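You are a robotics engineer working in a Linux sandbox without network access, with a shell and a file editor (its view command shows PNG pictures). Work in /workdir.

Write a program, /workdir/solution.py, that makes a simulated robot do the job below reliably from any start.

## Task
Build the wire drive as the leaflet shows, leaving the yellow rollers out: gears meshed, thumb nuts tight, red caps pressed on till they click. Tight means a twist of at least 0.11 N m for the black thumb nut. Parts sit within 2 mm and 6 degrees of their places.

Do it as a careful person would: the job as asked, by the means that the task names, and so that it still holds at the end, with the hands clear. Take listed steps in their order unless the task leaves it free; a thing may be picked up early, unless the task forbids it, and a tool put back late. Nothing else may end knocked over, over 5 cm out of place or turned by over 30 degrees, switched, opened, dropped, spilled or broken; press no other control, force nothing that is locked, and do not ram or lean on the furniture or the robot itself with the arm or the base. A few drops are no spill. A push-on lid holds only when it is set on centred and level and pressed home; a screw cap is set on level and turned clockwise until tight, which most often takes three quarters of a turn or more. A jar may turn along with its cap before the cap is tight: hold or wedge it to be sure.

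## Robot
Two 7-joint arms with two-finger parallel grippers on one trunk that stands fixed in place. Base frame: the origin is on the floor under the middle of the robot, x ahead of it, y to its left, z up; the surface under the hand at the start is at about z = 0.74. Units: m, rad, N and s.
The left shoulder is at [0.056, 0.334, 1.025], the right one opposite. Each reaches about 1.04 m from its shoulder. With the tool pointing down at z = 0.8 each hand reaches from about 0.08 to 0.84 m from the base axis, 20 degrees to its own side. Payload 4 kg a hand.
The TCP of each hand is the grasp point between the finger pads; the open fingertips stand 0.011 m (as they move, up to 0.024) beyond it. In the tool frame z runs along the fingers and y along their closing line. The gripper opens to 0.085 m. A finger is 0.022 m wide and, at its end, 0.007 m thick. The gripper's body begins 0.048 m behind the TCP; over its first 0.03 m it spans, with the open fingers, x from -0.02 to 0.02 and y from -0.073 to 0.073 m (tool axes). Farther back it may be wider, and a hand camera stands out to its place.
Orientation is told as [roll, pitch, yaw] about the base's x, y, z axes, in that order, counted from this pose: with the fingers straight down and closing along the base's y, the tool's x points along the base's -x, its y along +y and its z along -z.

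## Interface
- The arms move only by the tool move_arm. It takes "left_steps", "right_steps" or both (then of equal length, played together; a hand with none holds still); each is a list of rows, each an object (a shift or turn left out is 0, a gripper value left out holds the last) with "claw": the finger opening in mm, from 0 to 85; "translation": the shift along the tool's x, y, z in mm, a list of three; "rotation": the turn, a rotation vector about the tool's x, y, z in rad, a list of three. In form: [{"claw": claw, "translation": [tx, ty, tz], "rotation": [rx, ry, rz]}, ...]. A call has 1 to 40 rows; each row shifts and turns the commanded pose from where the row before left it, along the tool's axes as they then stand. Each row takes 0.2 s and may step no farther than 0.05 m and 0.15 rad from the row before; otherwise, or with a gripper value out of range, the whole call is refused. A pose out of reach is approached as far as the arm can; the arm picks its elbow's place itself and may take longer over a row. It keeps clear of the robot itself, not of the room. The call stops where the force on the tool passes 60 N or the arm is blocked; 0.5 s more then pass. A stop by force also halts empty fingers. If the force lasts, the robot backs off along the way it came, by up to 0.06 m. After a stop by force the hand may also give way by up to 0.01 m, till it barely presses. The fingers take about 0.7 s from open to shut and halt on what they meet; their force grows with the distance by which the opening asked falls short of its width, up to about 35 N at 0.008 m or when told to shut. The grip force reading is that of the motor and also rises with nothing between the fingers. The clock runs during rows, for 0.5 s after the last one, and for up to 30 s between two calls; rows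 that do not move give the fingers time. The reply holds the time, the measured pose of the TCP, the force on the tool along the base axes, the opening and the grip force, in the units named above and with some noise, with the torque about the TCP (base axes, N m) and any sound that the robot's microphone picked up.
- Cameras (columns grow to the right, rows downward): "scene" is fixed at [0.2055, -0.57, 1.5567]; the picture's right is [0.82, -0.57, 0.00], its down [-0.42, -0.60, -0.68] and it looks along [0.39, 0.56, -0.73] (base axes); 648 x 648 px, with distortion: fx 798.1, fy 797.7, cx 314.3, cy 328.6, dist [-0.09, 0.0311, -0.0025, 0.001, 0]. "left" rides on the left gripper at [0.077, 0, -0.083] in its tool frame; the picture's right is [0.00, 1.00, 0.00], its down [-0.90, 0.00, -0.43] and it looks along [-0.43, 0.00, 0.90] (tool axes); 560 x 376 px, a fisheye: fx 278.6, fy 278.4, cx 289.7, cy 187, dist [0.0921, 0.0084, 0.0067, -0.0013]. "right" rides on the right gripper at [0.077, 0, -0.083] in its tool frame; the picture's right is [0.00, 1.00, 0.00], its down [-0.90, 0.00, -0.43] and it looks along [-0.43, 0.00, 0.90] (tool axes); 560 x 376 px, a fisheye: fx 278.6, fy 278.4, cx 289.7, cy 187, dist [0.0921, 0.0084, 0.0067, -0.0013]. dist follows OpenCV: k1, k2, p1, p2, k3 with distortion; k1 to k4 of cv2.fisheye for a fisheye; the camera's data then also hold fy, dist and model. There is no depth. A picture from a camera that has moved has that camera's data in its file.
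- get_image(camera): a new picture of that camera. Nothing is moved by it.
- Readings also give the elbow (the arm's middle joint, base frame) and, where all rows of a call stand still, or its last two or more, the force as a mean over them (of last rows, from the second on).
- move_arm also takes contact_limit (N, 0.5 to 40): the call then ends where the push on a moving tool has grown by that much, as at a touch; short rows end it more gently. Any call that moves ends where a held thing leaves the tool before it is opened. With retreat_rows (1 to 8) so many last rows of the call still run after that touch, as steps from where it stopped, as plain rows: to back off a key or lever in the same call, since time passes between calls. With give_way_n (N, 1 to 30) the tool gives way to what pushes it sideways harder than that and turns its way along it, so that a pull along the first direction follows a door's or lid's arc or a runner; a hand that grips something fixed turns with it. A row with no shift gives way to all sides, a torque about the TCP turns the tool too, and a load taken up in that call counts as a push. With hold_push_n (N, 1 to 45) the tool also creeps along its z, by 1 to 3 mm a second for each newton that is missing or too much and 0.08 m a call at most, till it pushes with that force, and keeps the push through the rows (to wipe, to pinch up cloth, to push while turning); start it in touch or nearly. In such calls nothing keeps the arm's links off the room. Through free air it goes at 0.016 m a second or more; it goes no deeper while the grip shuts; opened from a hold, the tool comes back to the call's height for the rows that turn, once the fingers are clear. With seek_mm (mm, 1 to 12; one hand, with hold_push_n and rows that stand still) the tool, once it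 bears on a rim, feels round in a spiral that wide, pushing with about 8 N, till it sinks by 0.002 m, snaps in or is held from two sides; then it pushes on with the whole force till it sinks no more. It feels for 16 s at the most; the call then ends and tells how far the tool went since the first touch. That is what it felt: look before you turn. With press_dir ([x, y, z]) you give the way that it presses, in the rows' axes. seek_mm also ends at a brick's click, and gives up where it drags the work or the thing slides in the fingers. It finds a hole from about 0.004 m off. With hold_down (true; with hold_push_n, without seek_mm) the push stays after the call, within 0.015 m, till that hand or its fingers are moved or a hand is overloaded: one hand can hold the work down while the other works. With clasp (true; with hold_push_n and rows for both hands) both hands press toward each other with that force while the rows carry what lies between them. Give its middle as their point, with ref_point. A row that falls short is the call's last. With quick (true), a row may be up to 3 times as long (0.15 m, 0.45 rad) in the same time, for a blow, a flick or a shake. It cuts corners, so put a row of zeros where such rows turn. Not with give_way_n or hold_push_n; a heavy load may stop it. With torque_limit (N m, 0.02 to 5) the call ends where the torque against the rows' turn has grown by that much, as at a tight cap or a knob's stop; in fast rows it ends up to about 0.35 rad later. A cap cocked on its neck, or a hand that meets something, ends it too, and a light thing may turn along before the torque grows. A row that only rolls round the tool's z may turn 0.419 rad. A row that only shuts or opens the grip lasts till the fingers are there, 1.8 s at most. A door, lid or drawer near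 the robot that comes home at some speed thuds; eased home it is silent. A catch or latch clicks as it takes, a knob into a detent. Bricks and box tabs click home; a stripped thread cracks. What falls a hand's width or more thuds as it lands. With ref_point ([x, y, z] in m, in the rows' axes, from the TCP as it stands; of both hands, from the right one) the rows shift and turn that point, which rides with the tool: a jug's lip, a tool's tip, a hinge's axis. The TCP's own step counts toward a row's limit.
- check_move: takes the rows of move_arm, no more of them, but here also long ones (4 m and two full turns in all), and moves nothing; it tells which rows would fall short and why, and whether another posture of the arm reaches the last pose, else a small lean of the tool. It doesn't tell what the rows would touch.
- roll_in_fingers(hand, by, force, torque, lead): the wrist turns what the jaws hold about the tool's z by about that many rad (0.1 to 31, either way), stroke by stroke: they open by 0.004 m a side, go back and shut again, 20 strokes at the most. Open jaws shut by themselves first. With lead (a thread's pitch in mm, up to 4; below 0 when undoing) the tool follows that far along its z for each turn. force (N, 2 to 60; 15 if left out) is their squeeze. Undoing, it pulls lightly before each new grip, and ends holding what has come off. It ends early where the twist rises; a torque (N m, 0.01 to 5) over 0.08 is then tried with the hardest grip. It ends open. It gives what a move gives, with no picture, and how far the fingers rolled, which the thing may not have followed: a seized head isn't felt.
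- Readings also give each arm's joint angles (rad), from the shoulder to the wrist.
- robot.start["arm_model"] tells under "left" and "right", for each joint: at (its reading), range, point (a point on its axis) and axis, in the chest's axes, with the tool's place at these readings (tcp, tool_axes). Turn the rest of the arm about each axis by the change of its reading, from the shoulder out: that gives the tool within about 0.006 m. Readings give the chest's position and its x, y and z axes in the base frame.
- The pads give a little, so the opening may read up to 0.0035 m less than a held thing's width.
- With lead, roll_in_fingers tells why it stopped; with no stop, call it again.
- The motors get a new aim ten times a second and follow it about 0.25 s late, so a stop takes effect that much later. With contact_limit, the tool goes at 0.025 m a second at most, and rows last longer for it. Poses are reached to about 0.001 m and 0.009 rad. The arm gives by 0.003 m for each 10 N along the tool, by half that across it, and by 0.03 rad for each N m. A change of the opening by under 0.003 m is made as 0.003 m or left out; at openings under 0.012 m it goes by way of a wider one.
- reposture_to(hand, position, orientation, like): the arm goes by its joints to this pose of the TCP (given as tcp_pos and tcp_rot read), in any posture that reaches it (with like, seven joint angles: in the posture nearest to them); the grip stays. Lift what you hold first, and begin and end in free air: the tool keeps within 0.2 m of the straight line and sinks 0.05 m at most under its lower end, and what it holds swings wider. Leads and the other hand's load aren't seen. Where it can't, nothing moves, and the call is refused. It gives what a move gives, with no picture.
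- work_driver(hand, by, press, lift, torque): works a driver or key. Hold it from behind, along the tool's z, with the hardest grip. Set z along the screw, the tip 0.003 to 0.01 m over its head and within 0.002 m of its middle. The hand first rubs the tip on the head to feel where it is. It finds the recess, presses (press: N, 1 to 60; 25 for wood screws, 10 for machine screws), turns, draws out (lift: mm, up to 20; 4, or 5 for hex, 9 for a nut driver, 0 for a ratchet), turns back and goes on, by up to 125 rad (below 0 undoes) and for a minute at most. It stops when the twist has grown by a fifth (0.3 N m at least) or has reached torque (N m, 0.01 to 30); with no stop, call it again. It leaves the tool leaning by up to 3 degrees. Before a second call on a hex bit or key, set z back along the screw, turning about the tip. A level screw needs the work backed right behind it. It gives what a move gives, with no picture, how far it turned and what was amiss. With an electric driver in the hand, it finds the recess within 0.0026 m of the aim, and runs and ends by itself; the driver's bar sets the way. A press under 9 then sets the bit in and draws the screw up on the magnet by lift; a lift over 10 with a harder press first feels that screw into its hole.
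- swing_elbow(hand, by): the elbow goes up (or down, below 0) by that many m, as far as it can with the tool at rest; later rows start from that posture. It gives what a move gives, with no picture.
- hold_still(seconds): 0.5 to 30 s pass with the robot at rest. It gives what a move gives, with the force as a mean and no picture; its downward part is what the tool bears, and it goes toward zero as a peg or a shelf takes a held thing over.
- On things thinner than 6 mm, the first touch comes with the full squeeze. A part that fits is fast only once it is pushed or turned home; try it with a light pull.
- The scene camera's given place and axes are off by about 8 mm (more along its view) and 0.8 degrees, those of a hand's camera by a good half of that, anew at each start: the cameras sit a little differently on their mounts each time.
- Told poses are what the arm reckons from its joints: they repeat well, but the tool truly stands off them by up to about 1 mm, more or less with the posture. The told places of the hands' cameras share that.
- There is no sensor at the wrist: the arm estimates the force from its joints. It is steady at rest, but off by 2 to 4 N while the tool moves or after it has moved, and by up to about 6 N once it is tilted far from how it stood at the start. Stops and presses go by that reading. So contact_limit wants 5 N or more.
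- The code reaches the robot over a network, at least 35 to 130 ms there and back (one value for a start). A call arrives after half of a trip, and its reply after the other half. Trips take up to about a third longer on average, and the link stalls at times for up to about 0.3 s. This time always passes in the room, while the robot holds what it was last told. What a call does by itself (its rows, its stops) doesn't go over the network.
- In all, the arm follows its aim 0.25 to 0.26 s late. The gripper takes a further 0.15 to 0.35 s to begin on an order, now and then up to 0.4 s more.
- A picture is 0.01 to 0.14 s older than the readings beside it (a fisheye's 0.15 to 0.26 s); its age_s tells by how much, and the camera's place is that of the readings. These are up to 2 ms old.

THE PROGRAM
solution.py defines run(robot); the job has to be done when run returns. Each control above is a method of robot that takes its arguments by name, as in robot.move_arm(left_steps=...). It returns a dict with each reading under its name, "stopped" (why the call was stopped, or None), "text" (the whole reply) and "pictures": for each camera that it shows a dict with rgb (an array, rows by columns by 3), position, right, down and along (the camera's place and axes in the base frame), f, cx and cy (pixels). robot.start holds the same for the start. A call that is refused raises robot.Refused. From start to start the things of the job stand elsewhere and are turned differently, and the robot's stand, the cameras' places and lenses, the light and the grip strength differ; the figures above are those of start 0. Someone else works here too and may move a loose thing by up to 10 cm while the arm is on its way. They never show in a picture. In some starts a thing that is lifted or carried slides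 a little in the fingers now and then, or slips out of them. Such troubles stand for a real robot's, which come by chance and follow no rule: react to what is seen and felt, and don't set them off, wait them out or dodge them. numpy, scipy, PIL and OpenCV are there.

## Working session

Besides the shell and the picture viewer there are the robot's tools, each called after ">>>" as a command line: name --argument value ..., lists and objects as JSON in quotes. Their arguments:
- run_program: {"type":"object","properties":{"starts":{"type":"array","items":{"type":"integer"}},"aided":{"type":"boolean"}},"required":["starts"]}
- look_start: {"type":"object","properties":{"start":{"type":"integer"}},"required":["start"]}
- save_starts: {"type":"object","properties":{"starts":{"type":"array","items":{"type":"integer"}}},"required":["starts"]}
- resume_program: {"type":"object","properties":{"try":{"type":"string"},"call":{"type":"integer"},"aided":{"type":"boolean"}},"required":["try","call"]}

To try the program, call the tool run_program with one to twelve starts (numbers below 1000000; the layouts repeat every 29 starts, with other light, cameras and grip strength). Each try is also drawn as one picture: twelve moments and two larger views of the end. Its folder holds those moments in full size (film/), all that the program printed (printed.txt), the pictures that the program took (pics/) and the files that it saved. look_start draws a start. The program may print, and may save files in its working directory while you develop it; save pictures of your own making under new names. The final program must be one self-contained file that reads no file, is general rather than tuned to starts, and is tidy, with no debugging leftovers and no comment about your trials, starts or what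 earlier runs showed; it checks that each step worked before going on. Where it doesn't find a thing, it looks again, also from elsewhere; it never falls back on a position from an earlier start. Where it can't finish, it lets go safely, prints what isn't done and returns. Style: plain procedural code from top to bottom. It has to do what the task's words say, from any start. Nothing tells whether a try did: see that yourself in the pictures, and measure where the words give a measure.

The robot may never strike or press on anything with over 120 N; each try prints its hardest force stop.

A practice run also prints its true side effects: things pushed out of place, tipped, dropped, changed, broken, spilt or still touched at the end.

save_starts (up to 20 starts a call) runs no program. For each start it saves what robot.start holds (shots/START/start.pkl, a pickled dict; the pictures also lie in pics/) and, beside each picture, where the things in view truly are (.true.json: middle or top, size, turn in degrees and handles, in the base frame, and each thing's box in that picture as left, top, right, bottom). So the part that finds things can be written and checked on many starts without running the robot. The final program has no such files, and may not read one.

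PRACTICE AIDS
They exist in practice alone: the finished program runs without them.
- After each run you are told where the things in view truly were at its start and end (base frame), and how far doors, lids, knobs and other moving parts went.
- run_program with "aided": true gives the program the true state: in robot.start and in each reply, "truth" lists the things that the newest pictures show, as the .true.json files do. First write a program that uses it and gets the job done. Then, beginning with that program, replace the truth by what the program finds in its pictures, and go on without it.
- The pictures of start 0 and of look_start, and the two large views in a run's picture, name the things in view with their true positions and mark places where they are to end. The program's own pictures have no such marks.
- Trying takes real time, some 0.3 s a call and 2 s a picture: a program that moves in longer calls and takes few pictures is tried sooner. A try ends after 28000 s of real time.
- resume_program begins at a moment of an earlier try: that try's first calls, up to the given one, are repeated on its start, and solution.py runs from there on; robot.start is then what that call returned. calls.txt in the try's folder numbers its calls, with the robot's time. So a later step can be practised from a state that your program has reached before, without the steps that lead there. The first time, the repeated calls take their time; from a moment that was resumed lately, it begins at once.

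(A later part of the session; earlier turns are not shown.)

```bash
cd /workdir && wc -l src/*.py && cat src/00_head.py src/05_shapes.py src/35_strays.py
```

```text
   38 src/00_head.py
  129 src/05_shapes.py
  163 src/10_motion.py
  233 src/20_vision.py
  178 src/30_parts.py
  106 src/35_strays.py
  161 src/40_survey.py
  232 src/50_plan.py
  162 src/60_handle.py
  141 src/65_recover.py
  218 src/70_build.py
   61 src/x_data.py
   34 src/x_dev.py
 1856 total
"""Builds the wire drive as the leaflet shows.

Each hand first finds the fixture plate with its own camera and calibrates that camera on it. The parts are then
fitted in the leaflet's order, and each is looked at in its place before the next one is fetched. A part that slips
from the fingers or doesn't seat is found again, stood up on the mat and fitted anew.
"""
from contextlib import suppress
from functools import cache
from itertools import product
from types import SimpleNamespace

import cv2
import numpy as np
from scipy.ndimage import uniform_filter1d
from scipy.sparse import csr_matrix
from scipy.spatial.transform import Rotation

MM = 0.001
HANDS = ("left", "right")
SIDE = {"left": 1.0, "right": -1.0}
DOWN = np.diag([-1.0, 1.0, -1.0])
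UP = np.array([0.0, 0.0, 1.0])
CAMERA_IN_TOOL = np.array([0.077, 0.0, -0.083])
CAMERA_AXES = np.array([[0.0, -0.90255, -0.43059], [1.0, 0.0, 0.0], [0.0, -0.43059, 0.90255]])
MARGIN = 200
UPPER_ARM, FOREARM, WRIST_TO_TCP = 0.4208, 0.3143, 0.3095
REACH = 0.715
WRIST_BEND = 1.96
WORK_AREA = 0.47
TABLE_GUESS = 0.74
PLATE_HEIGHT = 0.046
TRAVEL_HEIGHT = 0.145
SURVEY_HEIGHT = 0.235
STILL = {"translation": [0.0, 0.0, 0.0]}


class Trouble(Exception):
    """A step that could not be done."""
# ---------------------------------------------------------------- shapes
# A shape is a list of convex pieces, each given by its corner points, from the bottom up.

def turn_z(angle):
    c, s = np.cos(angle), np.sin(angle)
    return np.array([[c, -s, 0.0], [s, c, 0.0], [0.0, 0.0, 1.0]])


def turn_y(angle):
    c, s = np.cos(angle), np.sin(angle)
    return np.array([[c, 0.0, s], [0.0, 1.0, 0.0], [-s, 0.0, c]])


def turn_by(vector):
    return cv2.Rodrigues(np.array(vector, float))[0]


def wrap(angle, period=2 * np.pi):
    return (angle + period / 2) % period - period / 2


def unit(vectors):
    return vectors / (np.linalg.norm(vectors, axis=-1, keepdims=True) + 1e-12)


def drum(*rims, at=(0.0, 0.0)):
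    """A round piece from its rims, each a radius and a height in mm."""
    angles = np.linspace(0, 2 * np.pi, 48, endpoint=False)
    return MM * np.array([[at[0] + radius * np.cos(a), at[1] + radius * np.sin(a), z]
                          for radius, z in rims for a in angles])


def block(xs, ys, zs):
    """A box from its limits in mm."""
    return MM * np.array([[x, y, z] for x in xs for y in ys for z in zs], float)


def rounded(xs, ys, zs, radius):
    """A box with rounded edges."""
    inner = block(*[(low + radius, high - radius) for low, high in (xs, ys, zs)])
    ball = drum(*[(radius * np.cos(a), radius * np.sin(a)) for a in np.linspace(-1.5, 1.5, 13)])[::4]
    return (inner[:, None] + ball).reshape(-1, 3)


def fingertip(opening):
    """How far the fingertips stand beyond the TCP; the linkage carries them out as they shut."""
    return np.sqrt(0.0575 ** 2 - (opening / 2 - 0.0056) ** 2) - 0.033


def fingers(opening):
    """Pads, knuckles and links, in the tool's frame."""
    y, z = opening / 2 / MM, fingertip(opening) / MM
    sections = [(11, [(y, z), (y + 7.5, z), (y + 14, z - 26), (y + 14, z - 38), (y, z - 38)]),
                (14, [(y + 2, z - 36), (y + 30, z - 44), (y + 33, z - 54), (66, -92), (30, -88)]),
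                (20, [(y + 1, z - 38), (y + 14, z - 38), (y + 16, z - 48), (22, -84), (6, -80)])]
    return [MM * np.array([[x, side * across, along] for x in (-half, half) for across, along in corners])
            for half, corners in sections for side in (-1, 1)]


def placed(pieces, position, axes):
    return [piece @ axes.T + position for piece in pieces]


def turn_of(axes):
    return np.arctan2(axes[1, 0], axes[0, 0])


def tilt_of(part):
    return np.arccos(np.clip(part.axes[2, 2], -1, 1))


def changed(thing, **changes):
    return SimpleNamespace(**{**vars(thing), **changes})


PALM = np.vstack([block((-20, 20), (-42, 42), (-60,)), block((-38, 38), (-42, 42), (-82, -125))])
WRIST = [block((35, 97), (-25, 25), (-78, -200)), block((-70, 45), (-45, 45), (-122, -300))]

# The fixture, measured from the middle of the plate's top. The pinion is on the near side, at -x.
PLATE = rounded((-59.6, 49.8), (-69.8, 69.8), (-9.5, 0), 3.8)
PINION = MM * np.array([-34.0, 0.0, 4.0])
UNDER_PLATE = [block((-56, -4), (-63, 63), (-46, -42)), block((-51, -11), (-55, 55), (-43, -39)),
               block((-55, 7), (-35, 35), (-43, -9)), drum((17.3, 5), (17.3, 93), at=(27, 0)) @ turn_y(np.pi / 2).T]
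ON_PLATE = ([drum((18, 0), (18, 8.1), at=(-34, 0)), drum((5, 8), (5, 12.5), at=(-34, 0)),
             block((-5, 5), (-9, 9), (0, 8)), block((-2, 2), (-7, 7), (8, 17.5))]
            + [block((-6, 6), (55 * side, 67 * side), (0, 21)) for side in (1, -1)]
            + [block((-3, 3), (49 * side, 55 * side), (11, 17)) for side in (1, -1)]
            + [block((-5, 5), (67 * side, 77 * side), (9, 19)) for side in (1, -1)]
            + [drum((4.8, 0), (4.8, 20), (3, 29), at=(x, y)) for x in (-18, 18) for y in (-30, 30)])


def kind(colour, width, height, grip, bulk, top=(), foot=(), bore=0, period=0):
    """Sizes in mm. The grip is the height of the fingertips over the foot; the origin is the part's middle.

    Top and foot are the outlines that show on these two faces. The period is the turn after which it looks alike."""
    def centred(pieces):
        return [piece - UP * MM * height / 2 for piece in pieces]

    return SimpleNamespace(colour=colour, width=MM * width, height=MM * height, grip=MM * grip, period=period,
                           body=centred(bulk), top=centred(top), foot=centred(foot),
                           bore=centred(drum((bore, z)) for z in (0, height) if bore))


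def roller(colour):
    return kind(colour, 35.6, 12, 3.5, [drum((17.1, 0), (17.8, 0.7), (17.8, 11.3), (17.1, 12))], bore=9.6,
                top=[drum((17.1, 12)), drum((10.3, 12))], foot=[drum((17.1, 0)), drum((10.3, 0))])


KINDS = {
    "gear": kind("grey", 18.7, 20, 10.5, [drum((18, 0), (18, 8)), drum((9.35, 8), (9.35, 19.1), (8.45, 20))],
                 top=[drum((8.45, 20)), drum((5, 20))], foot=[drum((5, 0))], period=np.pi / 9),
    "blue roller": roller("blue"),
    "black roller": roller("grey"),
    "yellow roller": roller("brass"),
    "guide": kind("brass", 12, 28, 16, [block((-9.8, 9.8), (-5.85, 5.85), (0, 28))],
                  top=[block((-9.8, 9.8), (-5.85, 5.85), (28,))], period=np.pi,
                  foot=[block((-9.8, 9.8), (-5.85, 5.85), (0,))] + [drum((2.3, 0), at=(x, 0)) for x in (-5, 5)]),
    "thumb nut": kind("grey", 24, 26, 17, [drum((11.75, 0), (11.75, 24.5), (10.6, 26))],
                      foot=[drum((11.75, 0)), drum((3.7, 0))]),
    "cap": kind("red", 23, 12, 3.5, [drum((11.6, 0), (11.6, 10.5), (10.1, 12))],
                foot=[drum((11.6, 0)), drum((3.2, 0))]),
}

# The leaflet's steps: the part, its place, the height of its foot when it is home and when it is just set on (mm).
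STEPS = [(name, x, y, home, set_on)
         for name, x, ys, home, set_on in [("gear", -18, (30, -30), 0, 0), ("gear", 18, (30, -30), 0, 0),
                                           ("blue roller", -18, (30, -30), 8, 8), ("black roller", 18, (30, -30), 8, 8),
                                           ("guide", 0, (0,), 8, 8), ("thumb nut", -18, (30, -30), 20.8, 26.5),
                                           ("cap", 18, (30, -30), 20.8, 21.8)] for y in ys]
# ---------------------------------------------------------------- measuring a part that lies any way up

def all_ways(count):
    """Turns that point the z axis evenly in all directions."""
    return np.array([turn_z(2.4 * k) @ turn_y(np.arccos(1 - (2 * k + 1) / count)) for k in range(count)])


def colour_share(views, name, spots):
    """How much of a part's colour shows round each spot, in the views that have it in sight."""
    seen, shares = 0.01, 0.0
    for view in views:
        brass, red, blue = view.yellow > 0.22, view.red > 0.6, (view.yellow < -0.42) & (view.red < 0.1)
        grey = (view.solid > 0.5) & ~(brass | red | blue)
        colours = {"brass": brass, "red": red & ~brass, "blue": blue, "grey": grey}
        size = int(KINDS[name].width * view.focal[0] / np.linalg.norm(spots.mean(0) - view.eye))
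        columns, rows = np.clip(np.int32(project(view, spots)), 0, np.array(view.hidden.shape[::-1]) - 1).T
        in_sight = view.hidden[rows, columns] == 0
        seen = seen + in_sight
        shares = shares + in_sight * cv2.blur(np.float32(colours[KINDS[name].colour]), (size, size))[rows, columns]
    return shares / seen


def coarse_edge_maps(view):
    """The edge maps at half the size, and forgiving a pixel's miss."""
    maps = np.array([cv2.dilate(layer, np.ones((3, 3), np.uint8))[::2, ::2] for layer in edge_maps(view)])
    return maps - maps.mean(0)


def coarse_scores(view, maps, models, spots):
    """How well the edges of each model agree with the view at each of some spots that lie close together.

    A model is its edge points and the ways along them, in the camera's axes. Each shift of it is only looked up."""
    middle, strides = spots.mean(0), np.array([1, maps.shape[2]])
    at, normal = edge_pixels(view, models[:, 0] + (middle - view.eye) @ view.axes, models[:, 1])
    cells = np.int32((at + MARGIN + 1) // 2) @ strides + direction_of(normal) * maps[0].size
    shifts = np.int32((project(view, spots) - project(view, middle) + 1) // 2) @ strides
    (cells, which), (shifts, whose) = np.unique(cells, return_inverse=True), np.unique(shifts, return_inverse=True)
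    count = models.shape[2]
    sums = csr_matrix((np.ones(which.size, np.float32), which.ravel(), count * np.arange(len(models) + 1)))
    totals = np.hstack([sums @ maps.take(cells[:, None] + some, mode="clip") for some in np.array_split(shifts, 16)])
    return (totals / count)[:, whose]


def sweep(views, name, spots):
    """Tries a part in every turn at each of these spots. Returns those whose edges agree best with the views."""
    period = KINDS[name].period
    twists = np.arange(0, period, min(period / 3, 0.3)) if period else [0.0]
    turns = np.concatenate([all_ways(250) @ turn_z(twist) for twist in twists])
    sights = all_ways(500)[:, :, 2]
    outlines = np.array([[column[np.linspace(0, len(column) - 1, 100).astype(int)]
                          for column in part_edges(name, 0.2 * sight)] for sight in sights])
    maps = [coarse_edge_maps(view) for view in views]
    tiles = np.unique(np.floor((spots - spots.min(0)) / 0.03), axis=0, return_inverse=True)[1].ravel()
    found = []
    for tile in range(tiles.max() + 1):
        near = spots[tiles == tile]
        scores = np.zeros((len(turns), len(near)), np.float32)
        for view, layers in zip(views, maps):
            showing = outlines[((view.eye - near.mean(0)) @ turns @ sights.T).argmax(1)]
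            scores += coarse_scores(view, layers, showing @ (turns.transpose(0, 2, 1) @ view.axes)[:, None], near)
        found += [SimpleNamespace(name=name, position=near[scores[k].argmax()], axes=turns[k], score=scores[k].max())
                  for k in np.argsort(-scores.max(1))[:12]]
    return sorted(found, key=lambda part: -part.score)


def hole_contrast(views, part, end):
    """How much darker than its surround this end (1 or -1) is where the foot has its hole. None if it isn't seen."""
    face = part.position + end * part.axes[:, 2] * KINDS[part.name].height / 2
    at, radii = ((5, 0), (1, 4)) if part.name == "guide" else ((0, 0), (1.5, 6))
    shifts = MM * np.stack([*np.mgrid[-2:2.1:0.5, -2:2.1:0.5].reshape(2, -1), np.zeros(81)], 1)
    circles = placed([shifts[:, None] + drum((radius, 0), at=at)[::3] for radius in radii], face, part.axes)
    contrasts, weights = [], []
    for view in views:
        slant = end * unit(view.eye - face) @ part.axes[:, 2]
        if slant > 0.3 and sample(view.hidden, project(view, face[None]), 1)[0, 0] == 0:
            hole, ring = [np.log(sample(view.rgb, project(view, circle)).max(2) + 10) for circle in circles]
            contrasts.append((np.percentile(ring, 30, axis=1) - hole.mean(1)).max())
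            weights.append(slant ** 2)
    return np.average(contrasts, weights=weights) if weights else None


def right_way_up(views, part):
    """Turns the part's model over if its foot, the end with the hole, is the other one. A roller has no foot."""
    if "roller" in part.name:
        wrong = part.axes[2, 2] < 0
    else:
        top, foot = [hole_contrast(views, part, end) for end in (1, -1)]
        dbg("holes", top, foot)  #DBG
        wrong = part.name != "gear" and (0.1 if top is None else top) > (0.1 if foot is None else foot)
    return changed(part, axes=part.axes @ DOWN) if wrong else part


def locate(views, name, spots):
    """The place and turn of a part whose middle is at one of these spots, or None if its colour isn't there."""
    spots = spots[colour_share(views, name, spots) > (0.25 if name == "blue roller" else 0.45)]
    guesses = []
    for guess in sweep(views, name, spots) if len(spots) else []:
        if len(guesses) < 25 and not any(np.linalg.norm(guess.position - other.position) < 0.004
                                         and guess.axes[:, 2] @ other.axes[:, 2] > 0.95 for other in guesses):
            guesses.append(guess)
    maps, fitted = [edge_maps(view) for view in views], []
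    for guess in guesses:
        part = refine(views, guess, 0.002 * np.eye(3), 0.15 * np.eye(3), (3, 3, 2, 2, 1.5))
        scores = [edge_scores(view, layers, *edges_of(view, part), 0) for view, layers in zip(views, maps)]
        fitted.append(changed(part, score=np.mean(scores)))
    return right_way_up(views, max(fitted, key=lambda part: part.score)) if fitted else None
```

```bash
cd /workdir && cat src/65_recover.py src/70_build.py
```

```text
# ---------------------------------------------------------------- getting back a part that has fallen

def views_round(bot, hand, point, in_front=()):
    """Views of this point from all sides, as slanting as the reach and the room allow."""
    room, views = surroundings(bot, hand), []
    for winding in (0.3, 1.4, 2.5, 3.6, 4.7):
        for lean in (-0.5, -0.25, 0.0, 0.25, 0.5):
            pose = view_pose(hand, point, winding, lean, 0.19)
            pose[2] = max(pose[2], bot.table + TRAVEL_HEIGHT)
            if stretch(hand, pose) > 0.3 and clearance(room, hand_at(pose, 0.085), 0.01) > 0:
                views.append(masked(look_from(bot, hand, pose), in_front))
                break
    return views


def spots_round(point, low, high):
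    return point + MM * np.mgrid[tuple(slice(start, end, 1.5) for start, end in zip(low, high))].reshape(3, -1).T


def examine(bot, name, point):
    """The likeliest place of a part of this kind on the mat near the point, or None."""
    hand = min(HANDS, key=lambda hand: apart(point, shoulder(hand)) + 0.1 * (hand != bot.busy))
    point = np.array([*point[:2], table_of(bot, hand)])
    views = views_round(bot, hand, point + 0.01 * UP, fixture(bot, hand)[:1])
    part = len(views) > 1 and locate(views, name, spots_round(point, (-14, -14, 4), (15, 15, 23)))
    dbg("examine", name, point * 1000, len(views), part and (part.position * 1000, np.degrees(tilt_of(part)), part.fit, part.score))  #DBG
    return changed(part, seen_by=hand) if part else None


def examine_plate(bot, name):
    """The likeliest place of a part of this kind on the fixture, or None, and the views that were taken."""
    hand = bot.busy
    plate, room = bot.arm[hand].plate, surroundings(bot, hand)
    views = views_round(bot, hand, plate[:3] + 0.015 * UP)
    spots = spots_round(np.zeros(3), (-75, -85, -6), (100, 86, 66)) @ turn_z(plate[3]).T + plate[:3]
    along, gap = np.float32(spots) @ np.float32(room.ways.T), np.inf
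    for limits in np.float32(room.limits):
        gap = np.minimum(gap, (along - limits).max(1))
    free = (gap < 0.04) & (spots[:, 2] > plate[2] + 0.004 * (apart(spots, plate[:3]) < 0.05) - 0.006)
    for part in bot.built:
        if part.name != "gear" or "roller" not in name:
            free &= np.linalg.norm(spots - plate[:3] - turn_z(plate[3]) @ part.position, axis=1) > 0.011
    part = locate(views, name, spots[free])
    dbg("examine plate", name, len(views), part and ((part.position - plate[:3]) @ turn_z(plate[3]) * 1000, np.degrees(tilt_of(part)), part.fit, part.score))  #DBG
    return part and changed(part, seen_by=hand), views


def new_things(bot, hand, view, name):
    """Where unlisted things of this part's colour lie, each with the share of the mat there that was bare before."""
    known = fixture(bot, hand) + [piece for part in bot.parts for piece in body(part)]
    for pixel, colour in blobs(masked(view, known, 4), table_of(bot, hand)):
        point = on_level(view, pixel, table_of(bot, hand) + 0.01)
        if colour in (KINDS[name].colour, "grey") and apart(point, bot.arm[hand].plate[:3]) < WORK_AREA:
            yield point, bot.bare[apart(GRID, point) < 0.012].mean() * (1 if colour == KINDS[name].colour else 0.5)


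def sightings(bot, name):
    """Yields what looks most like the stray part: near where it fell, on the fixture, and then all over the table."""
    things, tried = [], []

    def follow_up(hand, views, share):
        things.extend(thing for view in views for thing in new_things(bot, hand, view, name))
        for point, was_bare in sorted(things, key=lambda thing: apart(thing[0], bot.stray) - thing[1]):
            if was_bare >= share and len(tried) < 18 and all(apart(point, other) > 0.02 for other in tried):
                tried.append(point)
                dbg("new thing", point * 1000, was_bare)  #DBG
                yield examine(bot, name, point)

    yield from follow_up(bot.busy, [look_down_at(bot, bot.busy, bot.stray)], 0.7)
    hand = bot.busy
    on_plate, views = examine_plate(bot, name)
    yield on_plate
    yield from follow_up(hand, views, 0.7)
    for hand, view in look_everywhere(bot):
        yield from follow_up(hand, [view], 0.7)
    yield from follow_up(hand, [], 0.0)


def is_sure(bot, part):
    """Among the parts on the plate, edges agree by chance more often than on the mat."""
    return agreement(part) > (0.85 if on_mat(bot, part) else 1.05)


def find_stray(bot, name):
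    """Finds a part that lies in an unknown way. If no sighting is sure, it takes the likeliest."""
    likely = []
    for part in filter(None, sightings(bot, name)):
        if is_sure(bot, part):
            return part
        if agreement(part) > 0.78:
            likely.append(part)
    if not likely:
        raise Trouble(f"no {name} was found")
    return max(likely, key=agreement)


def draw_clear(bot, drag):
    """Presses lightly on a part that is hemmed in, and draws it along."""
    hand, arm = drag.hand, bot.arm[drag.hand]
    dbg("DRAG", hand, drag.pose, "entry", drag.entry, "free", drag.free * 1000, "cost", drag.cost)  #DBG
    if hover(bot, drag, 0.005) and move(bot, hand, raised(drag.pose, 0.005), pace=0.003, contact_limit=10):
        lower(bot, hand, raised(drag.pose, -0.003), pace=0.001, limit=6)
        dbg("drag touch", (measured(bot, hand)[0][2] - drag.pose[2]) * 1000, bot.read[hand + "_ft_force"])  #DBG
        lower(bot, hand, drawn_back(raised(arm.pose, -0.001), drag.entry), pace=0.002, limit=15)
        dbg("dragged", (measured(bot, hand)[0] - drag.pose[:3]) * 1000, bot.read[hand + "_ft_force"])  #DBG


def take_stray(bot, grasp):
    """Grips and lifts a stray part. Returns how it lies in the hand, or None if it isn't held."""
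    hand, part = grasp.hand, grasp.part
    dbg("RESCUE", hand, grasp.pose, "entry", grasp.entry, "end", grasp.end_lean, "width", grasp.width, "free", grasp.free * 1000, "cost", grasp.cost)  #DBG
    view = hover(bot, grasp, 0.04)
    if not view:
        return None
    if not grasp.entry:
        part = refine([masked(view)], part, 0.0007 * np.eye(3), 0.02 * np.eye(3))
        dbg("hover", (part.position - grasp.part.position) * 1000, part.fit)  #DBG
        grasp.pose[:3] += part.position - grasp.part.position
    gripped = part.fit > 0.3 and close_on(bot, grasp, grasp.opening - grasp.width - 0.003)
    dbg("held", bot.read[hand + "_grip_width"])  #DBG
    held = lift(bot, grasp, part, grasp.end_lean) if gripped else None
    if not held and grasp.entry:
        move(bot, hand, at_height(drawn_back(grasp.pose, grasp.entry), bot.arm[hand].pose[2]), pace=0.005)
    return held


def rescue(bot, stray, step):
    """Sets a stray part on the mat, turned toward upright. Where grasps fail or have no room, it is drawn clear."""
    grasp, turn = plan_rescue(bot, stray, stray_grasps), len(bot.failures) % 3
    hemmed_in = not grasp or turn == 2 or turn == 0 and grasp.free < -0.001
    drag = plan_rescue(bot, stray, drags) if hemmed_in else None
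    if drag and drag.free > -0.001:
        bot.failures.append((drag.hand, drag.pose[3]))
        return draw_clear(bot, drag)
    if not grasp:
        raise Trouble(f"the {stray.name} lies out of reach")
    bot.failures.append((grasp.hand, grasp.pose[3]))
    held = take_stray(bot, grasp)
    if held:
        bot.failures.clear()
        set_down(bot, held, step)
# ---------------------------------------------------------------- fitting the parts

FASTENED = ("thumb nut", "cap")


def meshing_tooth(bot, step):
    """Where a tooth of this gear has to point, on the plate, to meet a gap of the wheel that drives it."""
    place = MM * np.array([*step[1:3], 0.0])
    driver, tooth, count = PINION, bot.pinion_tooth, 16
    for part in bot.built:
        if apart(part.position, place) < 0.04:
            driver, tooth, count = part.position, turn_of(part.axes), 18
    way = np.arctan2(*(place - driver)[[1, 0]])
    return way + np.pi - wrap(tooth - way, 2 * np.pi / count) * count / 18 + np.pi / 18


def slide_on(bot, held, seat, pose):
    """Lowers the held part onto its post; a gear that lands on teeth is turned till it meshes. True if it went on."""
    hand, arm = held.hand, bot.arm[held.hand]
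    lower(bot, hand, raised(arm.pose, -0.004))
    dbg("entry err", (measured(bot, hand)[0] - pose[:3]) * 1000, bot.read[hand + "_tcp_rot"])  #DBG
    goal = raised(pose, -0.002)
    for twist in (0.045, -0.045, 0.09, -0.09, 0.135, -0.135, 0.18, 0.0) if held.name == "gear" else (0.0, 0.0):
        if not holding(bot, held):
            return False
        gap = lower(bot, hand, goal, pace=0.002) - 0.002
        dbg("gap", gap * 1000, (measured(bot, hand)[0] - pose[:3])[:2] * 1000, bot.read[hand + "_ft_force"])  #DBG
        if holding(bot, held) and gap > 0.0015:
            part = in_fingers(bot, held)
            gap = part.position[2] - seat.position[2] if tilt_of(part) < 0.08 else np.inf
            dbg("in fingers", (part.position - seat.position) * 1000, "tilt", np.degrees(tilt_of(part)), part.fit, part.score)  #DBG
        if gap < 0.002 or gap == np.inf or not holding(bot, held):
            break
        goal[3] = pose[3] + twist
        move(bot, hand, raised(arm.pose, 0.002), at_height(goal, arm.pose[2] + 0.002), pace=0.002)
    return holding(bot, held) and gap < 0.002


def tighten(bot, hand, home):
    """Runs the thumb nut down its stud, taking it anew after each two turns or so. True if it got tight."""
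    arm, nut = bot.arm[hand], KINDS["thumb nut"]
    grip = home.position + UP * (0.007 + fingertip(nut.width))
    for _ in range(6):
        bot.read = bot.robot.roll_in_fingers(hand=hand, by=14, force=25, torque=0.22, lead=1.0)
        follow_reading(bot, hand, 1)
        dbg("rolled", bot.read.get("fingers rolled"), bot.arm[hand].pose, (arm.pose[:3] - grip) * 1000, bot.read[hand + "_grip_width"])  #DBG
        if "torque asked for" in (bot.read["stopped"] or ""):
            return True
        if bot.read["stopped"] or abs(arm.pose[2] - grip[2]) > 0.002:
            set_claw(bot, hand, nut.width + 0.008)
            lower(bot, hand, np.array([*grip, arm.pose[3], 0.0]))
    return False


def press_cap(bot, hand, seat):
    """Presses the cap with the shut fingertips till it clicks."""
    arm = bot.arm[hand]
    top = np.array([*(seat.position + UP * (KINDS["cap"].height / 2 + fingertip(0.0))), arm.pose[3], 0.0])
    move(bot, hand, at_height(arm.pose, top[2] + 0.012), raised(top, 0.012), pace=0.01)
    set_claw(bot, hand, 0.0)
    lower(bot, hand, raised(top, -0.003), pace=0.002)
    dbg("cap touch", (measured(bot, hand)[0][2] - top[2]) * 1000)  #DBG
    for force in (30, 45, 45):
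        play(bot, hand, [STILL] * 10, hold_push_n=force)
        follow_reading(bot, hand, 1)
        dbg("press", force, (arm.pose - top)[:3] * 1000, bot.read[hand + "_ft_force"])  #DBG
        if bot.fast:
            break


def inspect(bot, hand, step, twist):
    """Looks at the part on the plate. Returns it as seen if it sits in its place, or None."""
    arm, seat = bot.arm[hand], seat_of(bot, hand, step, home=True)
    seat.axes = turn_z(twist)
    move(bot, hand, at_height(arm.pose, bot.table + 0.125), pace=0.02, rest=2)
    move(bot, hand, arm.pose, claw=0.06, rest=3)
    view = look(bot, hand)
    seen = refine([masked(view)], seat, np.diag([0.0004, 0.0004, 0.002]), [0.05 * UP])
    off = seen.position - seat.position
    dbg("inspect", step, off * 1000, wrap(turn_of(seen.axes) - twist), seen.fit)  #DBG
    return seen if seen.fit > 0.55 and np.linalg.norm(off) < 0.002 else None


def record(bot, hand, step, part):
    """Adds the part of this step to those on the plate, in the plate's frame."""
    plate = bot.arm[hand].plate
    position = (seat_of(bot, hand, step, home=True).position - plate[:3]) @ turn_z(plate[3])
    bot.built.append(SimpleNamespace(name=part.name, position=position, axes=turn_z(turn_of(part.axes) - plate[3])))
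    bot.stray, bot.fast, bot.failures = None, False, []


def fasten(bot, hand, step):
    """Tightens the nut or presses the cap that the hand stands at."""
    bot.held = None
    if step[0] == "thumb nut":
        bot.fast = tighten(bot, hand, seat_of(bot, hand, step, home=True))
    else:
        press_cap(bot, hand, seat_of(bot, hand, step))


def fit(bot, held, step):
    """Fits the held part. If it doesn't end in its place, it is noted as a stray."""
    hand, arm = held.hand, bot.arm[held.hand]
    place = plan_place(bot, hand, step)
    seat, yaw = place.part, place.pose[3]
    twist = turn_of(DOWN @ held.axes)
    if held.name == "gear":
        yaw += wrap(arm.plate[3] + meshing_tooth(bot, step) - twist - yaw, KINDS["gear"].period)
    elif held.name == "guide":
        yaw += wrap(turn_of(seat.axes) - twist - yaw, np.pi)
    # The rollers of a pair all but touch, so the second one keeps a little to its own side.
    aside = turn_z(arm.plate[3])[:, 0] * (0.0004 if held.name == "black roller" else 0.0)
    pose = carrying_pose(held, seat.position + aside, yaw)
    dbg("place", step, pose, "free", place.free * 1000, "cost", place.cost)  #DBG
    if not carry(bot, held, pose):
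        return
    bot.fast = False
    if not slide_on(bot, held, seat, pose):
        return set_down(bot, held, step) if holding(bot, held) else lost(bot, held)
    twist += arm.pose[3]
    bot.stray = seat.position
    if held.name != "thumb nut":
        let_go(bot, held, PLACE_SPARE)
    if held.name in FASTENED:
        fasten(bot, hand, step)
    part = inspect(bot, hand, step, twist)
    if part and (bot.fast or held.name not in FASTENED):
        record(bot, hand, step, part)
    if held.name == "thumb nut":
        park(bot, hand)


def fetch(bot, step):
    """Takes a part for this step from the mat and fits it, or moves it to where it can be taken better."""
    name = step[0]
    if not candidates(bot, name) and not search(bot, name):
        bot.stray = bot.arm[bot.busy].plate[:3]
        return
    grasp = plan_pick(bot, step, candidates(bot, name))
    dbg("PICK", name, grasp.hand, grasp.pose, "direct", grasp.direct, "free", grasp.free * 1000, "cost", grasp.cost)  #DBG
    held = pick_up(bot, grasp)
    if held:
        (fit if grasp.direct else set_down)(bot, held, step)
    elif bot.stray is None and len(grasp.part.failures) == 3:
        part = examine(bot, name, grasp.part.position)
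        if part and is_sure(bot, part):
            take_off_list(bot, grasp.part)
            bot.stray = part.position
            rescue(bot, part, step)


def recover(bot, step):
    """Looks how the stray part lies, and does the next thing that it needs."""
    part = find_stray(bot, step[0])
    hand, bot.stray = part.seen_by, part.position
    home, set_on = seat_of(bot, hand, step, home=True), seat_of(bot, hand, step)
    on_post = (tilt_of(part) < 0.09 and apart(part.position, home.position) < 0.002
               and part.position[2] < set_on.position[2] + 0.0025)
    if on_mat(bot, part) and tilt_of(part) < 0.15 and not tucked_in(bot, hand, part):
        upright = turn_z(turn_of(part.axes))
        bot.parts.append(changed(part, axes=upright, votes={part.name: 7.0}, clarity=2.0, failures=[]))
        bot.stray = None
    elif not on_post:
        bot.fast = False
        rescue(bot, part, step)
    elif part.name not in FASTENED or bot.fast and part.position[2] < home.position[2] + 0.002:
        record(bot, hand, step, part)
    else:
        grasp = plan_place(bot, hand, step)
        pose = raised(grasp.pose, min(part.position[2] - set_on.position[2], 0.0))
        if get_to(bot, hand, pose, claw=grasp.opening) and lower(bot, hand, pose) < 0.0015:
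            fasten(bot, hand, step)


def install(bot, step):
    """Works at this step of the leaflet till its part is seen in its place."""
    count = len(bot.built)
    for _ in range(30):
        (fetch if bot.stray is None else recover)(bot, step)
        if len(bot.built) > count:
            return
    raise Trouble(f"the {step[0]} could not be fitted")


def clear_away(bot):
    """Puts down what is still held, on a free spot or else right below, and takes the hand away."""
    hand = bot.busy
    with suppress(Trouble, bot.robot.Refused):
        if bot.held:
            set_down(bot, bot.held, STEPS[len(bot.built)])
    with suppress(bot.robot.Refused):
        if bot.held:
            lower(bot, hand, at_height(bot.arm[hand].pose, bot.table))
            let_go(bot, bot.held, 0.01)
        park(bot, hand)


def run(robot):
    arms = {hand: SimpleNamespace(position=np.zeros(3), axes=DOWN, pose=np.zeros(5), plate=None, parked=False,
                                  mount=np.r_[CAMERA_IN_TOOL @ CAMERA_AXES, 0.0, 0.0, 0.0]) for hand in HANDS}
    bot = SimpleNamespace(robot=robot, read=robot.start, arm=arms, table=TABLE_GUESS, busy="left", held=None,
                          parts=[], built=[], bare=np.zeros(GRID.shape[:2], bool), pinion_tooth=0.0,
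                          stray=None, fast=False, failures=[])
    dev_start(bot)  #DBG
    try:
        for hand in HANDS:
            follow_reading(bot, hand, 1)
            park(bot, hand)
        for hand in HANDS:
            survey(bot, hand)
        dev_parts(bot)  #DBG
        for step in STEPS:
            install(bot, step)
        look_from(bot, bot.busy, view_pose(bot.busy, bot.arm[bot.busy].plate[:3], 0.5, 0.0, 0.24))  #DBG
        print("The wire drive is built.")
    except (Trouble, robot.Refused) as trouble:
        print(f"Stopped, as {trouble}. Not done:", ", ".join(step[0] for step in STEPS[len(bot.built):]))
    clear_away(bot)
```

```bash
cd /workdir && cat src/50_plan.py
```

```text
# ---------------------------------------------------------------- choosing grasps
# The hand comes straight down to a grasp, or down in front of it and then in on the level, by the grasp's entry.

PICK_SPARE = 0.009
PLACE_SPARE = 0.005
LEANS = (-0.6, 1.0)


@cache
def hand_points(opening):
    """Points all over the hand, in the tool's frame. The opening is in whole mm."""
    shares = np.linspace(0, 1, 9)[:, None, None, None]
    points = np.vstack([(piece + shares * (piece[:, None] - piece)).reshape(-1, 3)
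                        for piece in fingers(MM * opening) + [PALM] + WRIST])
    return points[np.unique(np.round(points / 0.002), axis=0, return_index=True)[1]]


def hand_at(pose, opening):
    return hand_points(round(opening / MM)) @ tool_axes(pose).T + pose[:3]


def surroundings(bot, hand, but=None):
    """How far each known thing extends in a fan of directions, and how deep each cell lies in unknown ground."""
    plate = bot.arm[hand].plate
    ways = np.vstack([-UP, drum((1000, 0))[::2] @ turn_z(plate[3]).T, 2 * UP])
    pieces = fixture(bot, hand) + [piece for part in bot.parts if part is not but for piece in body(part)]
    known = bot.bare & (apart(GRID, plate[:3]) < WORK_AREA) | (apart(GRID, plate[:3]) < 0.125)
    for part in bot.parts:
        known = known | (apart(GRID, part.position) < radius_of(part) + 0.012)
    known = without_gaps(known)
    depth = CELL * (cv2.distanceTransform(1 - known, cv2.DIST_L2, 5) - cv2.distanceTransform(known, cv2.DIST_L2, 5))
    return SimpleNamespace(ways=ways, limits=np.array([(piece @ ways.T).max(0) for piece in pieces]),
                           depth=depth, table=table_of(bot, hand))


def clearance(room, points, enough, from_above=True):
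    """The room that these points have, also on their way down to there. What is unknown counts as a steep hill."""
    depth = sample(room.depth, (points - GRID[0, 0])[:, [1, 0]] / CELL, 1.0)[0]
    free = min(enough, ((points[:, 2] - room.table) / 2.3 - depth).min())
    first = 1 if from_above else 0
    along, things = points @ room.ways[first:].T, room.limits[:, first:]
    for limits in things[(along.min(0) - things).max(1) < enough]:
        free = min(free, (along[along[:, -1] < limits[-1] + enough] - limits).max(1).min())
    return free


def tucked_in(bot, hand, part):
    """True if the part lies on the mat under the plate's edge, so that it can't be lifted straight up."""
    plate = bot.arm[hand].plate
    local = (np.vstack(body(part)) - plate[:3]) @ turn_z(plate[3])
    return on_mat(bot, part) and np.maximum(local - PLATE.max(0), PLATE.min(0) - local)[:, :2].max(1).min() < 0.002


def width_at(part, yaw):
    """The width that the fingers meet when they close on the part at this yaw."""
    if part.name == "guide" and abs(wrap(yaw - turn_of(part.axes), np.pi)) > np.pi / 4:
        return 0.0196
    return KINDS[part.name].width


def grasp_yaws(hand, part, step):
    """The yaws that the wrist can take at the part, in such steps from the part's own turn."""
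    first = SIDE[hand] * (turn_of(part.axes) - yaw_at(hand, part.position, 0.25)) % step
    return yaw_at(hand, part.position, np.arange(0.25 + first, 4.8, step))


def upright_grasps(part, yaws, spare, leans=(0.0,)):
    """Ways to take a part that stands on its foot."""
    shape = KINDS[part.name]
    for lean, yaw in product(leans, yaws):
        width = width_at(part, yaw)
        tips = shape.grip - shape.height / 2 + max(0.0, 0.011 * abs(np.sin(lean)) - 0.0012)
        pose = np.array([*(part.position + UP * tips), yaw, lean])
        pose[:3] -= tool_axes(pose)[:, 2] * fingertip(width)
        yield SimpleNamespace(part=part, pose=pose, width=width, opening=width + spare, entry=0.0, cost=4 * abs(lean))


def pinches(part, closing):
    """Ways to pinch a part along about this line: how far up its axis, the width there, and how far askew."""
    shape = KINDS[part.name]
    x, y, z = np.arccos(np.minimum(abs(closing @ part.axes), 1))
    if part.name == "guide":
        return [(0.0, 0.0196, x), (0.0, shape.width, y), (0.0, shape.height, z)]
    across = [(0.004, shape.width), (-0.006, 0.0395)] if part.name == "gear" else [(0.0, shape.width)]
    return [(up, width, np.pi / 2 - z) for up, width in across] + [(0.0, shape.height, z)]


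def stray_grasps(bot, hand, part):
    """Ways to take a part that lies askew, each with the lean at which it would stand most nearly upright."""
    shape, axis = KINDS[part.name], part.axes[:, 2]
    slack = np.arctan(shape.width / shape.height) / 2
    low, tucked = on_mat(bot, part), tucked_in(bot, hand, part)
    for yaw in grasp_yaws(hand, part, 0.1):
        ahead, closing, _ = turn_z(yaw).T
        swing = np.arctan2(axis @ ahead, axis[2])
        for (up, width, skew), lean in product(pinches(part, closing), np.linspace(*LEANS, 9)):
            if skew > (0.65 if part.name == "guide" else 0.35):
                continue
            by_ends = abs(axis @ closing) > 0.7
            end_lean = lean if by_ends else np.clip(lean - swing, *LEANS)
            left_over = np.pi / 2 if by_ends else abs(swing + end_lean - lean)
            axes, point = tool_axes([0, 0, 0, yaw, lean]), part.position + up * axis
            x, y, z = ((np.vstack(body(part)) - point) @ axes).T
            depths = (0.008, 0.005, 0.002) + ((-0.002, -0.005) if by_ends and part.name != "gear" else ())
            for beyond, aside in product(depths, (0.0, 0.005, -0.005, 0.009, -0.009)):
                if up > 0 and ((abs(x - aside) < 0.012) & (z < beyond + 0.001) & (abs(y) > width / 2 + 0.003)).any():
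                    continue
                pose = np.array([*(point + axes @ [aside, 0.0, beyond - fingertip(width)]), yaw, lean])
                cost = 15 * skew + (12 if low else 3) * max(left_over - slack, 0) + 300 * (0.008 - beyond + abs(aside))
                yield SimpleNamespace(part=part, pose=pose, width=width, opening=width + 0.03 * skew + 0.006,
                                      entry=np.copysign(0.05, lean) * tucked, cost=cost + abs(lean), end_lean=end_lean)


def drags(bot, hand, part):
    """Ways to set the shut fingertips on top of a part and to draw it, by the entry, to where it has more room."""
    room, points = surroundings(bot, hand), np.vstack(body(part))
    tops = points[points[:, 2] > points[:, 2].max() - 0.001]
    for yaw, sense in product(grasp_yaws(hand, part, 0.2), (1, -1)):
        way = sense * turn_z(yaw)[:, 0]
        gain = sum(clearance(room, part.position[None] + far * way, 0.03) for far in (0.01, 0.02, 0.03))
        rim = tops.mean(0) + way * ((tops - tops.mean(0)) @ way).max()
        for overlap in (0.016, 0.01, 0.005):
            pose = np.array([*(rim + (0.011 - overlap) * way + UP * fingertip(0.0)), yaw, 0.0])
            yield SimpleNamespace(part=part, pose=pose, width=0.0, opening=0.0, entry=0.02 * sense,
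                                  cost=-(gain + overlap) / 0.003)


def best_grasp(hand, room, grasps, failures=()):
    """Of these ways to hold a part, that with most room for the hand and a clear sight for its camera, or None."""
    best = None
    for grasp in sorted(grasps, key=lambda grasp: grasp.cost):
        pose, (yaw, lean) = grasp.pose, grasp.pose[3:]
        front = drawn_back(pose, grasp.entry)
        over = at_height(front, room.table + TRAVEL_HEIGHT)
        reach = max(stretch(hand, front), stretch(hand, over))
        failed = sum(other == hand and abs(tried - yaw) < 0.5 for other, tried in failures)
        cost = (grasp.cost + 0.15 * abs(SIDE[hand] * (yaw - azimuth(hand, pose)) - 1.0) + 10 * max(reach - 0.6, 0)
                + 3 * max(-SIDE[hand] * pose[1], 0) + 2 * failed)
        if reach < (0.36 if lean else 0.2) or SIDE[hand] * pose[1] < -0.15 or best and cost > best.cost:
            continue
        if too_far(hand, front) or too_far(hand, over) or hand_at(pose, grasp.width)[:, 2].min() < room.table + 0.001:
            continue
        free = clearance(room, hand_at(front, grasp.opening), 0.006)
        for passed in (pose, (pose + front) / 2) if grasp.entry else ():
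            free = min(free, clearance(room, hand_at(passed, grasp.opening), 0.006, from_above=False))
        eye = pose[:3] + tool_axes(pose) @ CAMERA_IN_TOOL
        sight = clearance(room, np.linspace(grasp.part.position + 0.01 * UP, eye, 30), 0.02)
        cost += (0.006 - free + 4 * max(0.002 - free, 0) + 0.1 * (0.02 - sight)) / MM
        if not best or cost < best.cost:
            best = changed(grasp, hand=hand, free=free, cost=cost)
    return best


def seat_of(bot, hand, step, home=False):
    """The part of this step in its place on the plate."""
    name, x, y, home_foot, set_on_foot = step
    plate = bot.arm[hand].plate
    local = MM * np.array([x, y, home_foot if home else set_on_foot]) + UP * KINDS[name].height / 2
    return SimpleNamespace(name=name, position=plate[:3] + turn_z(plate[3]) @ local, axes=turn_z(plate[3] + np.pi / 2))


def plan_place(bot, hand, step):
    seat = seat_of(bot, hand, step)
    yaws = grasp_yaws(hand, seat, np.pi if seat.name == "guide" else np.pi / 90)
    return best_grasp(hand, surroundings(bot, hand), upright_grasps(seat, yaws, PLACE_SPARE))


def plan_pick(bot, step, parts):
    """The best grasp on any of these parts. It is 'direct' if the part can be fitted from that grasp."""
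    grasps = []
    for hand in HANDS:
        place = plan_place(bot, hand, step)
        for part in parts:
            room = surroundings(bot, hand, but=part)
            fitting, any_yaws = [grasp_yaws(hand, part, turn if part.name == "guide" else 0.13)
                                 for turn in (np.pi, np.pi / 2)]
            direct = place and best_grasp(hand, room, upright_grasps(part, fitting, PICK_SPARE), part.failures)
            if direct:
                cost = direct.cost + 0.5 * place.cost + 0.3 * (hand != bot.busy)
                grasps.append(changed(direct, direct=True, cost=cost))
            if not direct or direct.free < 0.003:
                leaning = upright_grasps(part, any_yaws, PICK_SPARE, 0.15 * np.arange(-3, 4))
                other = best_grasp(hand, room, leaning, part.failures)
                if other:
                    grasps.append(changed(other, direct=False, cost=other.cost + 8))
    if not grasps:
        raise Trouble(f"the {step[0]} is out of reach")
    return min(grasps, key=lambda grasp: grasp.cost)


def plan_rescue(bot, stray, ways):
    """The best of these ways to get at a stray part, by either hand, or None."""
    grasps = []
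    for hand in HANDS:
        part = changed(stray, position=stray.position + (bot.arm[hand].plate - bot.arm[stray.seen_by].plate)[:3])
        grasps.append(best_grasp(hand, surroundings(bot, hand), ways(bot, hand, part), bot.failures))
    return min(filter(None, grasps), key=lambda grasp: grasp.cost, default=None)


def carrying_pose(held, position, yaw, lean=0.0):
    """The pose of the hand that puts the held part's middle at this position."""
    pose = np.array([*position, yaw, lean])
    pose[:3] -= tool_axes(pose) @ held.offset
    return pose


def plan_set_down(bot, held, step):
    """A free spot on the mat from which the held part can be taken again and fitted: the pose to let go in."""
    hand = held.hand
    room = surroundings(bot, hand)
    plate = bot.arm[hand].plate[:3]
    takers = [taker for taker in HANDS if plan_place(bot, taker, step)]
    spots = GRID[::6, ::6][(room.depth[::6, ::6] < -0.04) & (apart(GRID[::6, ::6], plate) < 0.35)] + UP * room.table
    spots = [spot for spot in spots
             if any(0.25 < apart(spot, shoulder(taker)) < 0.66 and SIDE[taker] * spot[1] > -0.12 for taker in takers)]
    gaps = [clearance(room, spot[None], 0.06) for spot in spots]
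    for lean in held.lean * np.array([1.0, 0.6, 0.0]):
        pose = carrying_pose(held, np.zeros(3), 0.0, lean)
        lowest = min((np.vstack(KINDS[held.name].body) @ (tool_axes(pose) @ held.axes)[2]).min(),
                     hand_at(pose, held.width)[:, 2].min() - 0.0015)
        grasps = []
        for spot, gap in zip(spots, gaps):
            if gap > 0.04:
                part = SimpleNamespace(position=spot - lowest * UP, axes=np.eye(3))
                cost = 200 * (0.06 - gap) + 15 * apart(spot, plate - [0.1, 0.0, 0.0])
                grasps += [SimpleNamespace(part=part, pose=carrying_pose(held, part.position, yaw, lean), entry=0.0,
                                           width=held.width, opening=held.width + 0.016, cost=cost)
                           for yaw in grasp_yaws(hand, part, 0.4)]
        grasp = best_grasp(hand, room, grasps)
        if grasp and grasp.free > 0.002:
            return grasp.pose
    raise Trouble(f"there is no free spot for the {held.name}")
```

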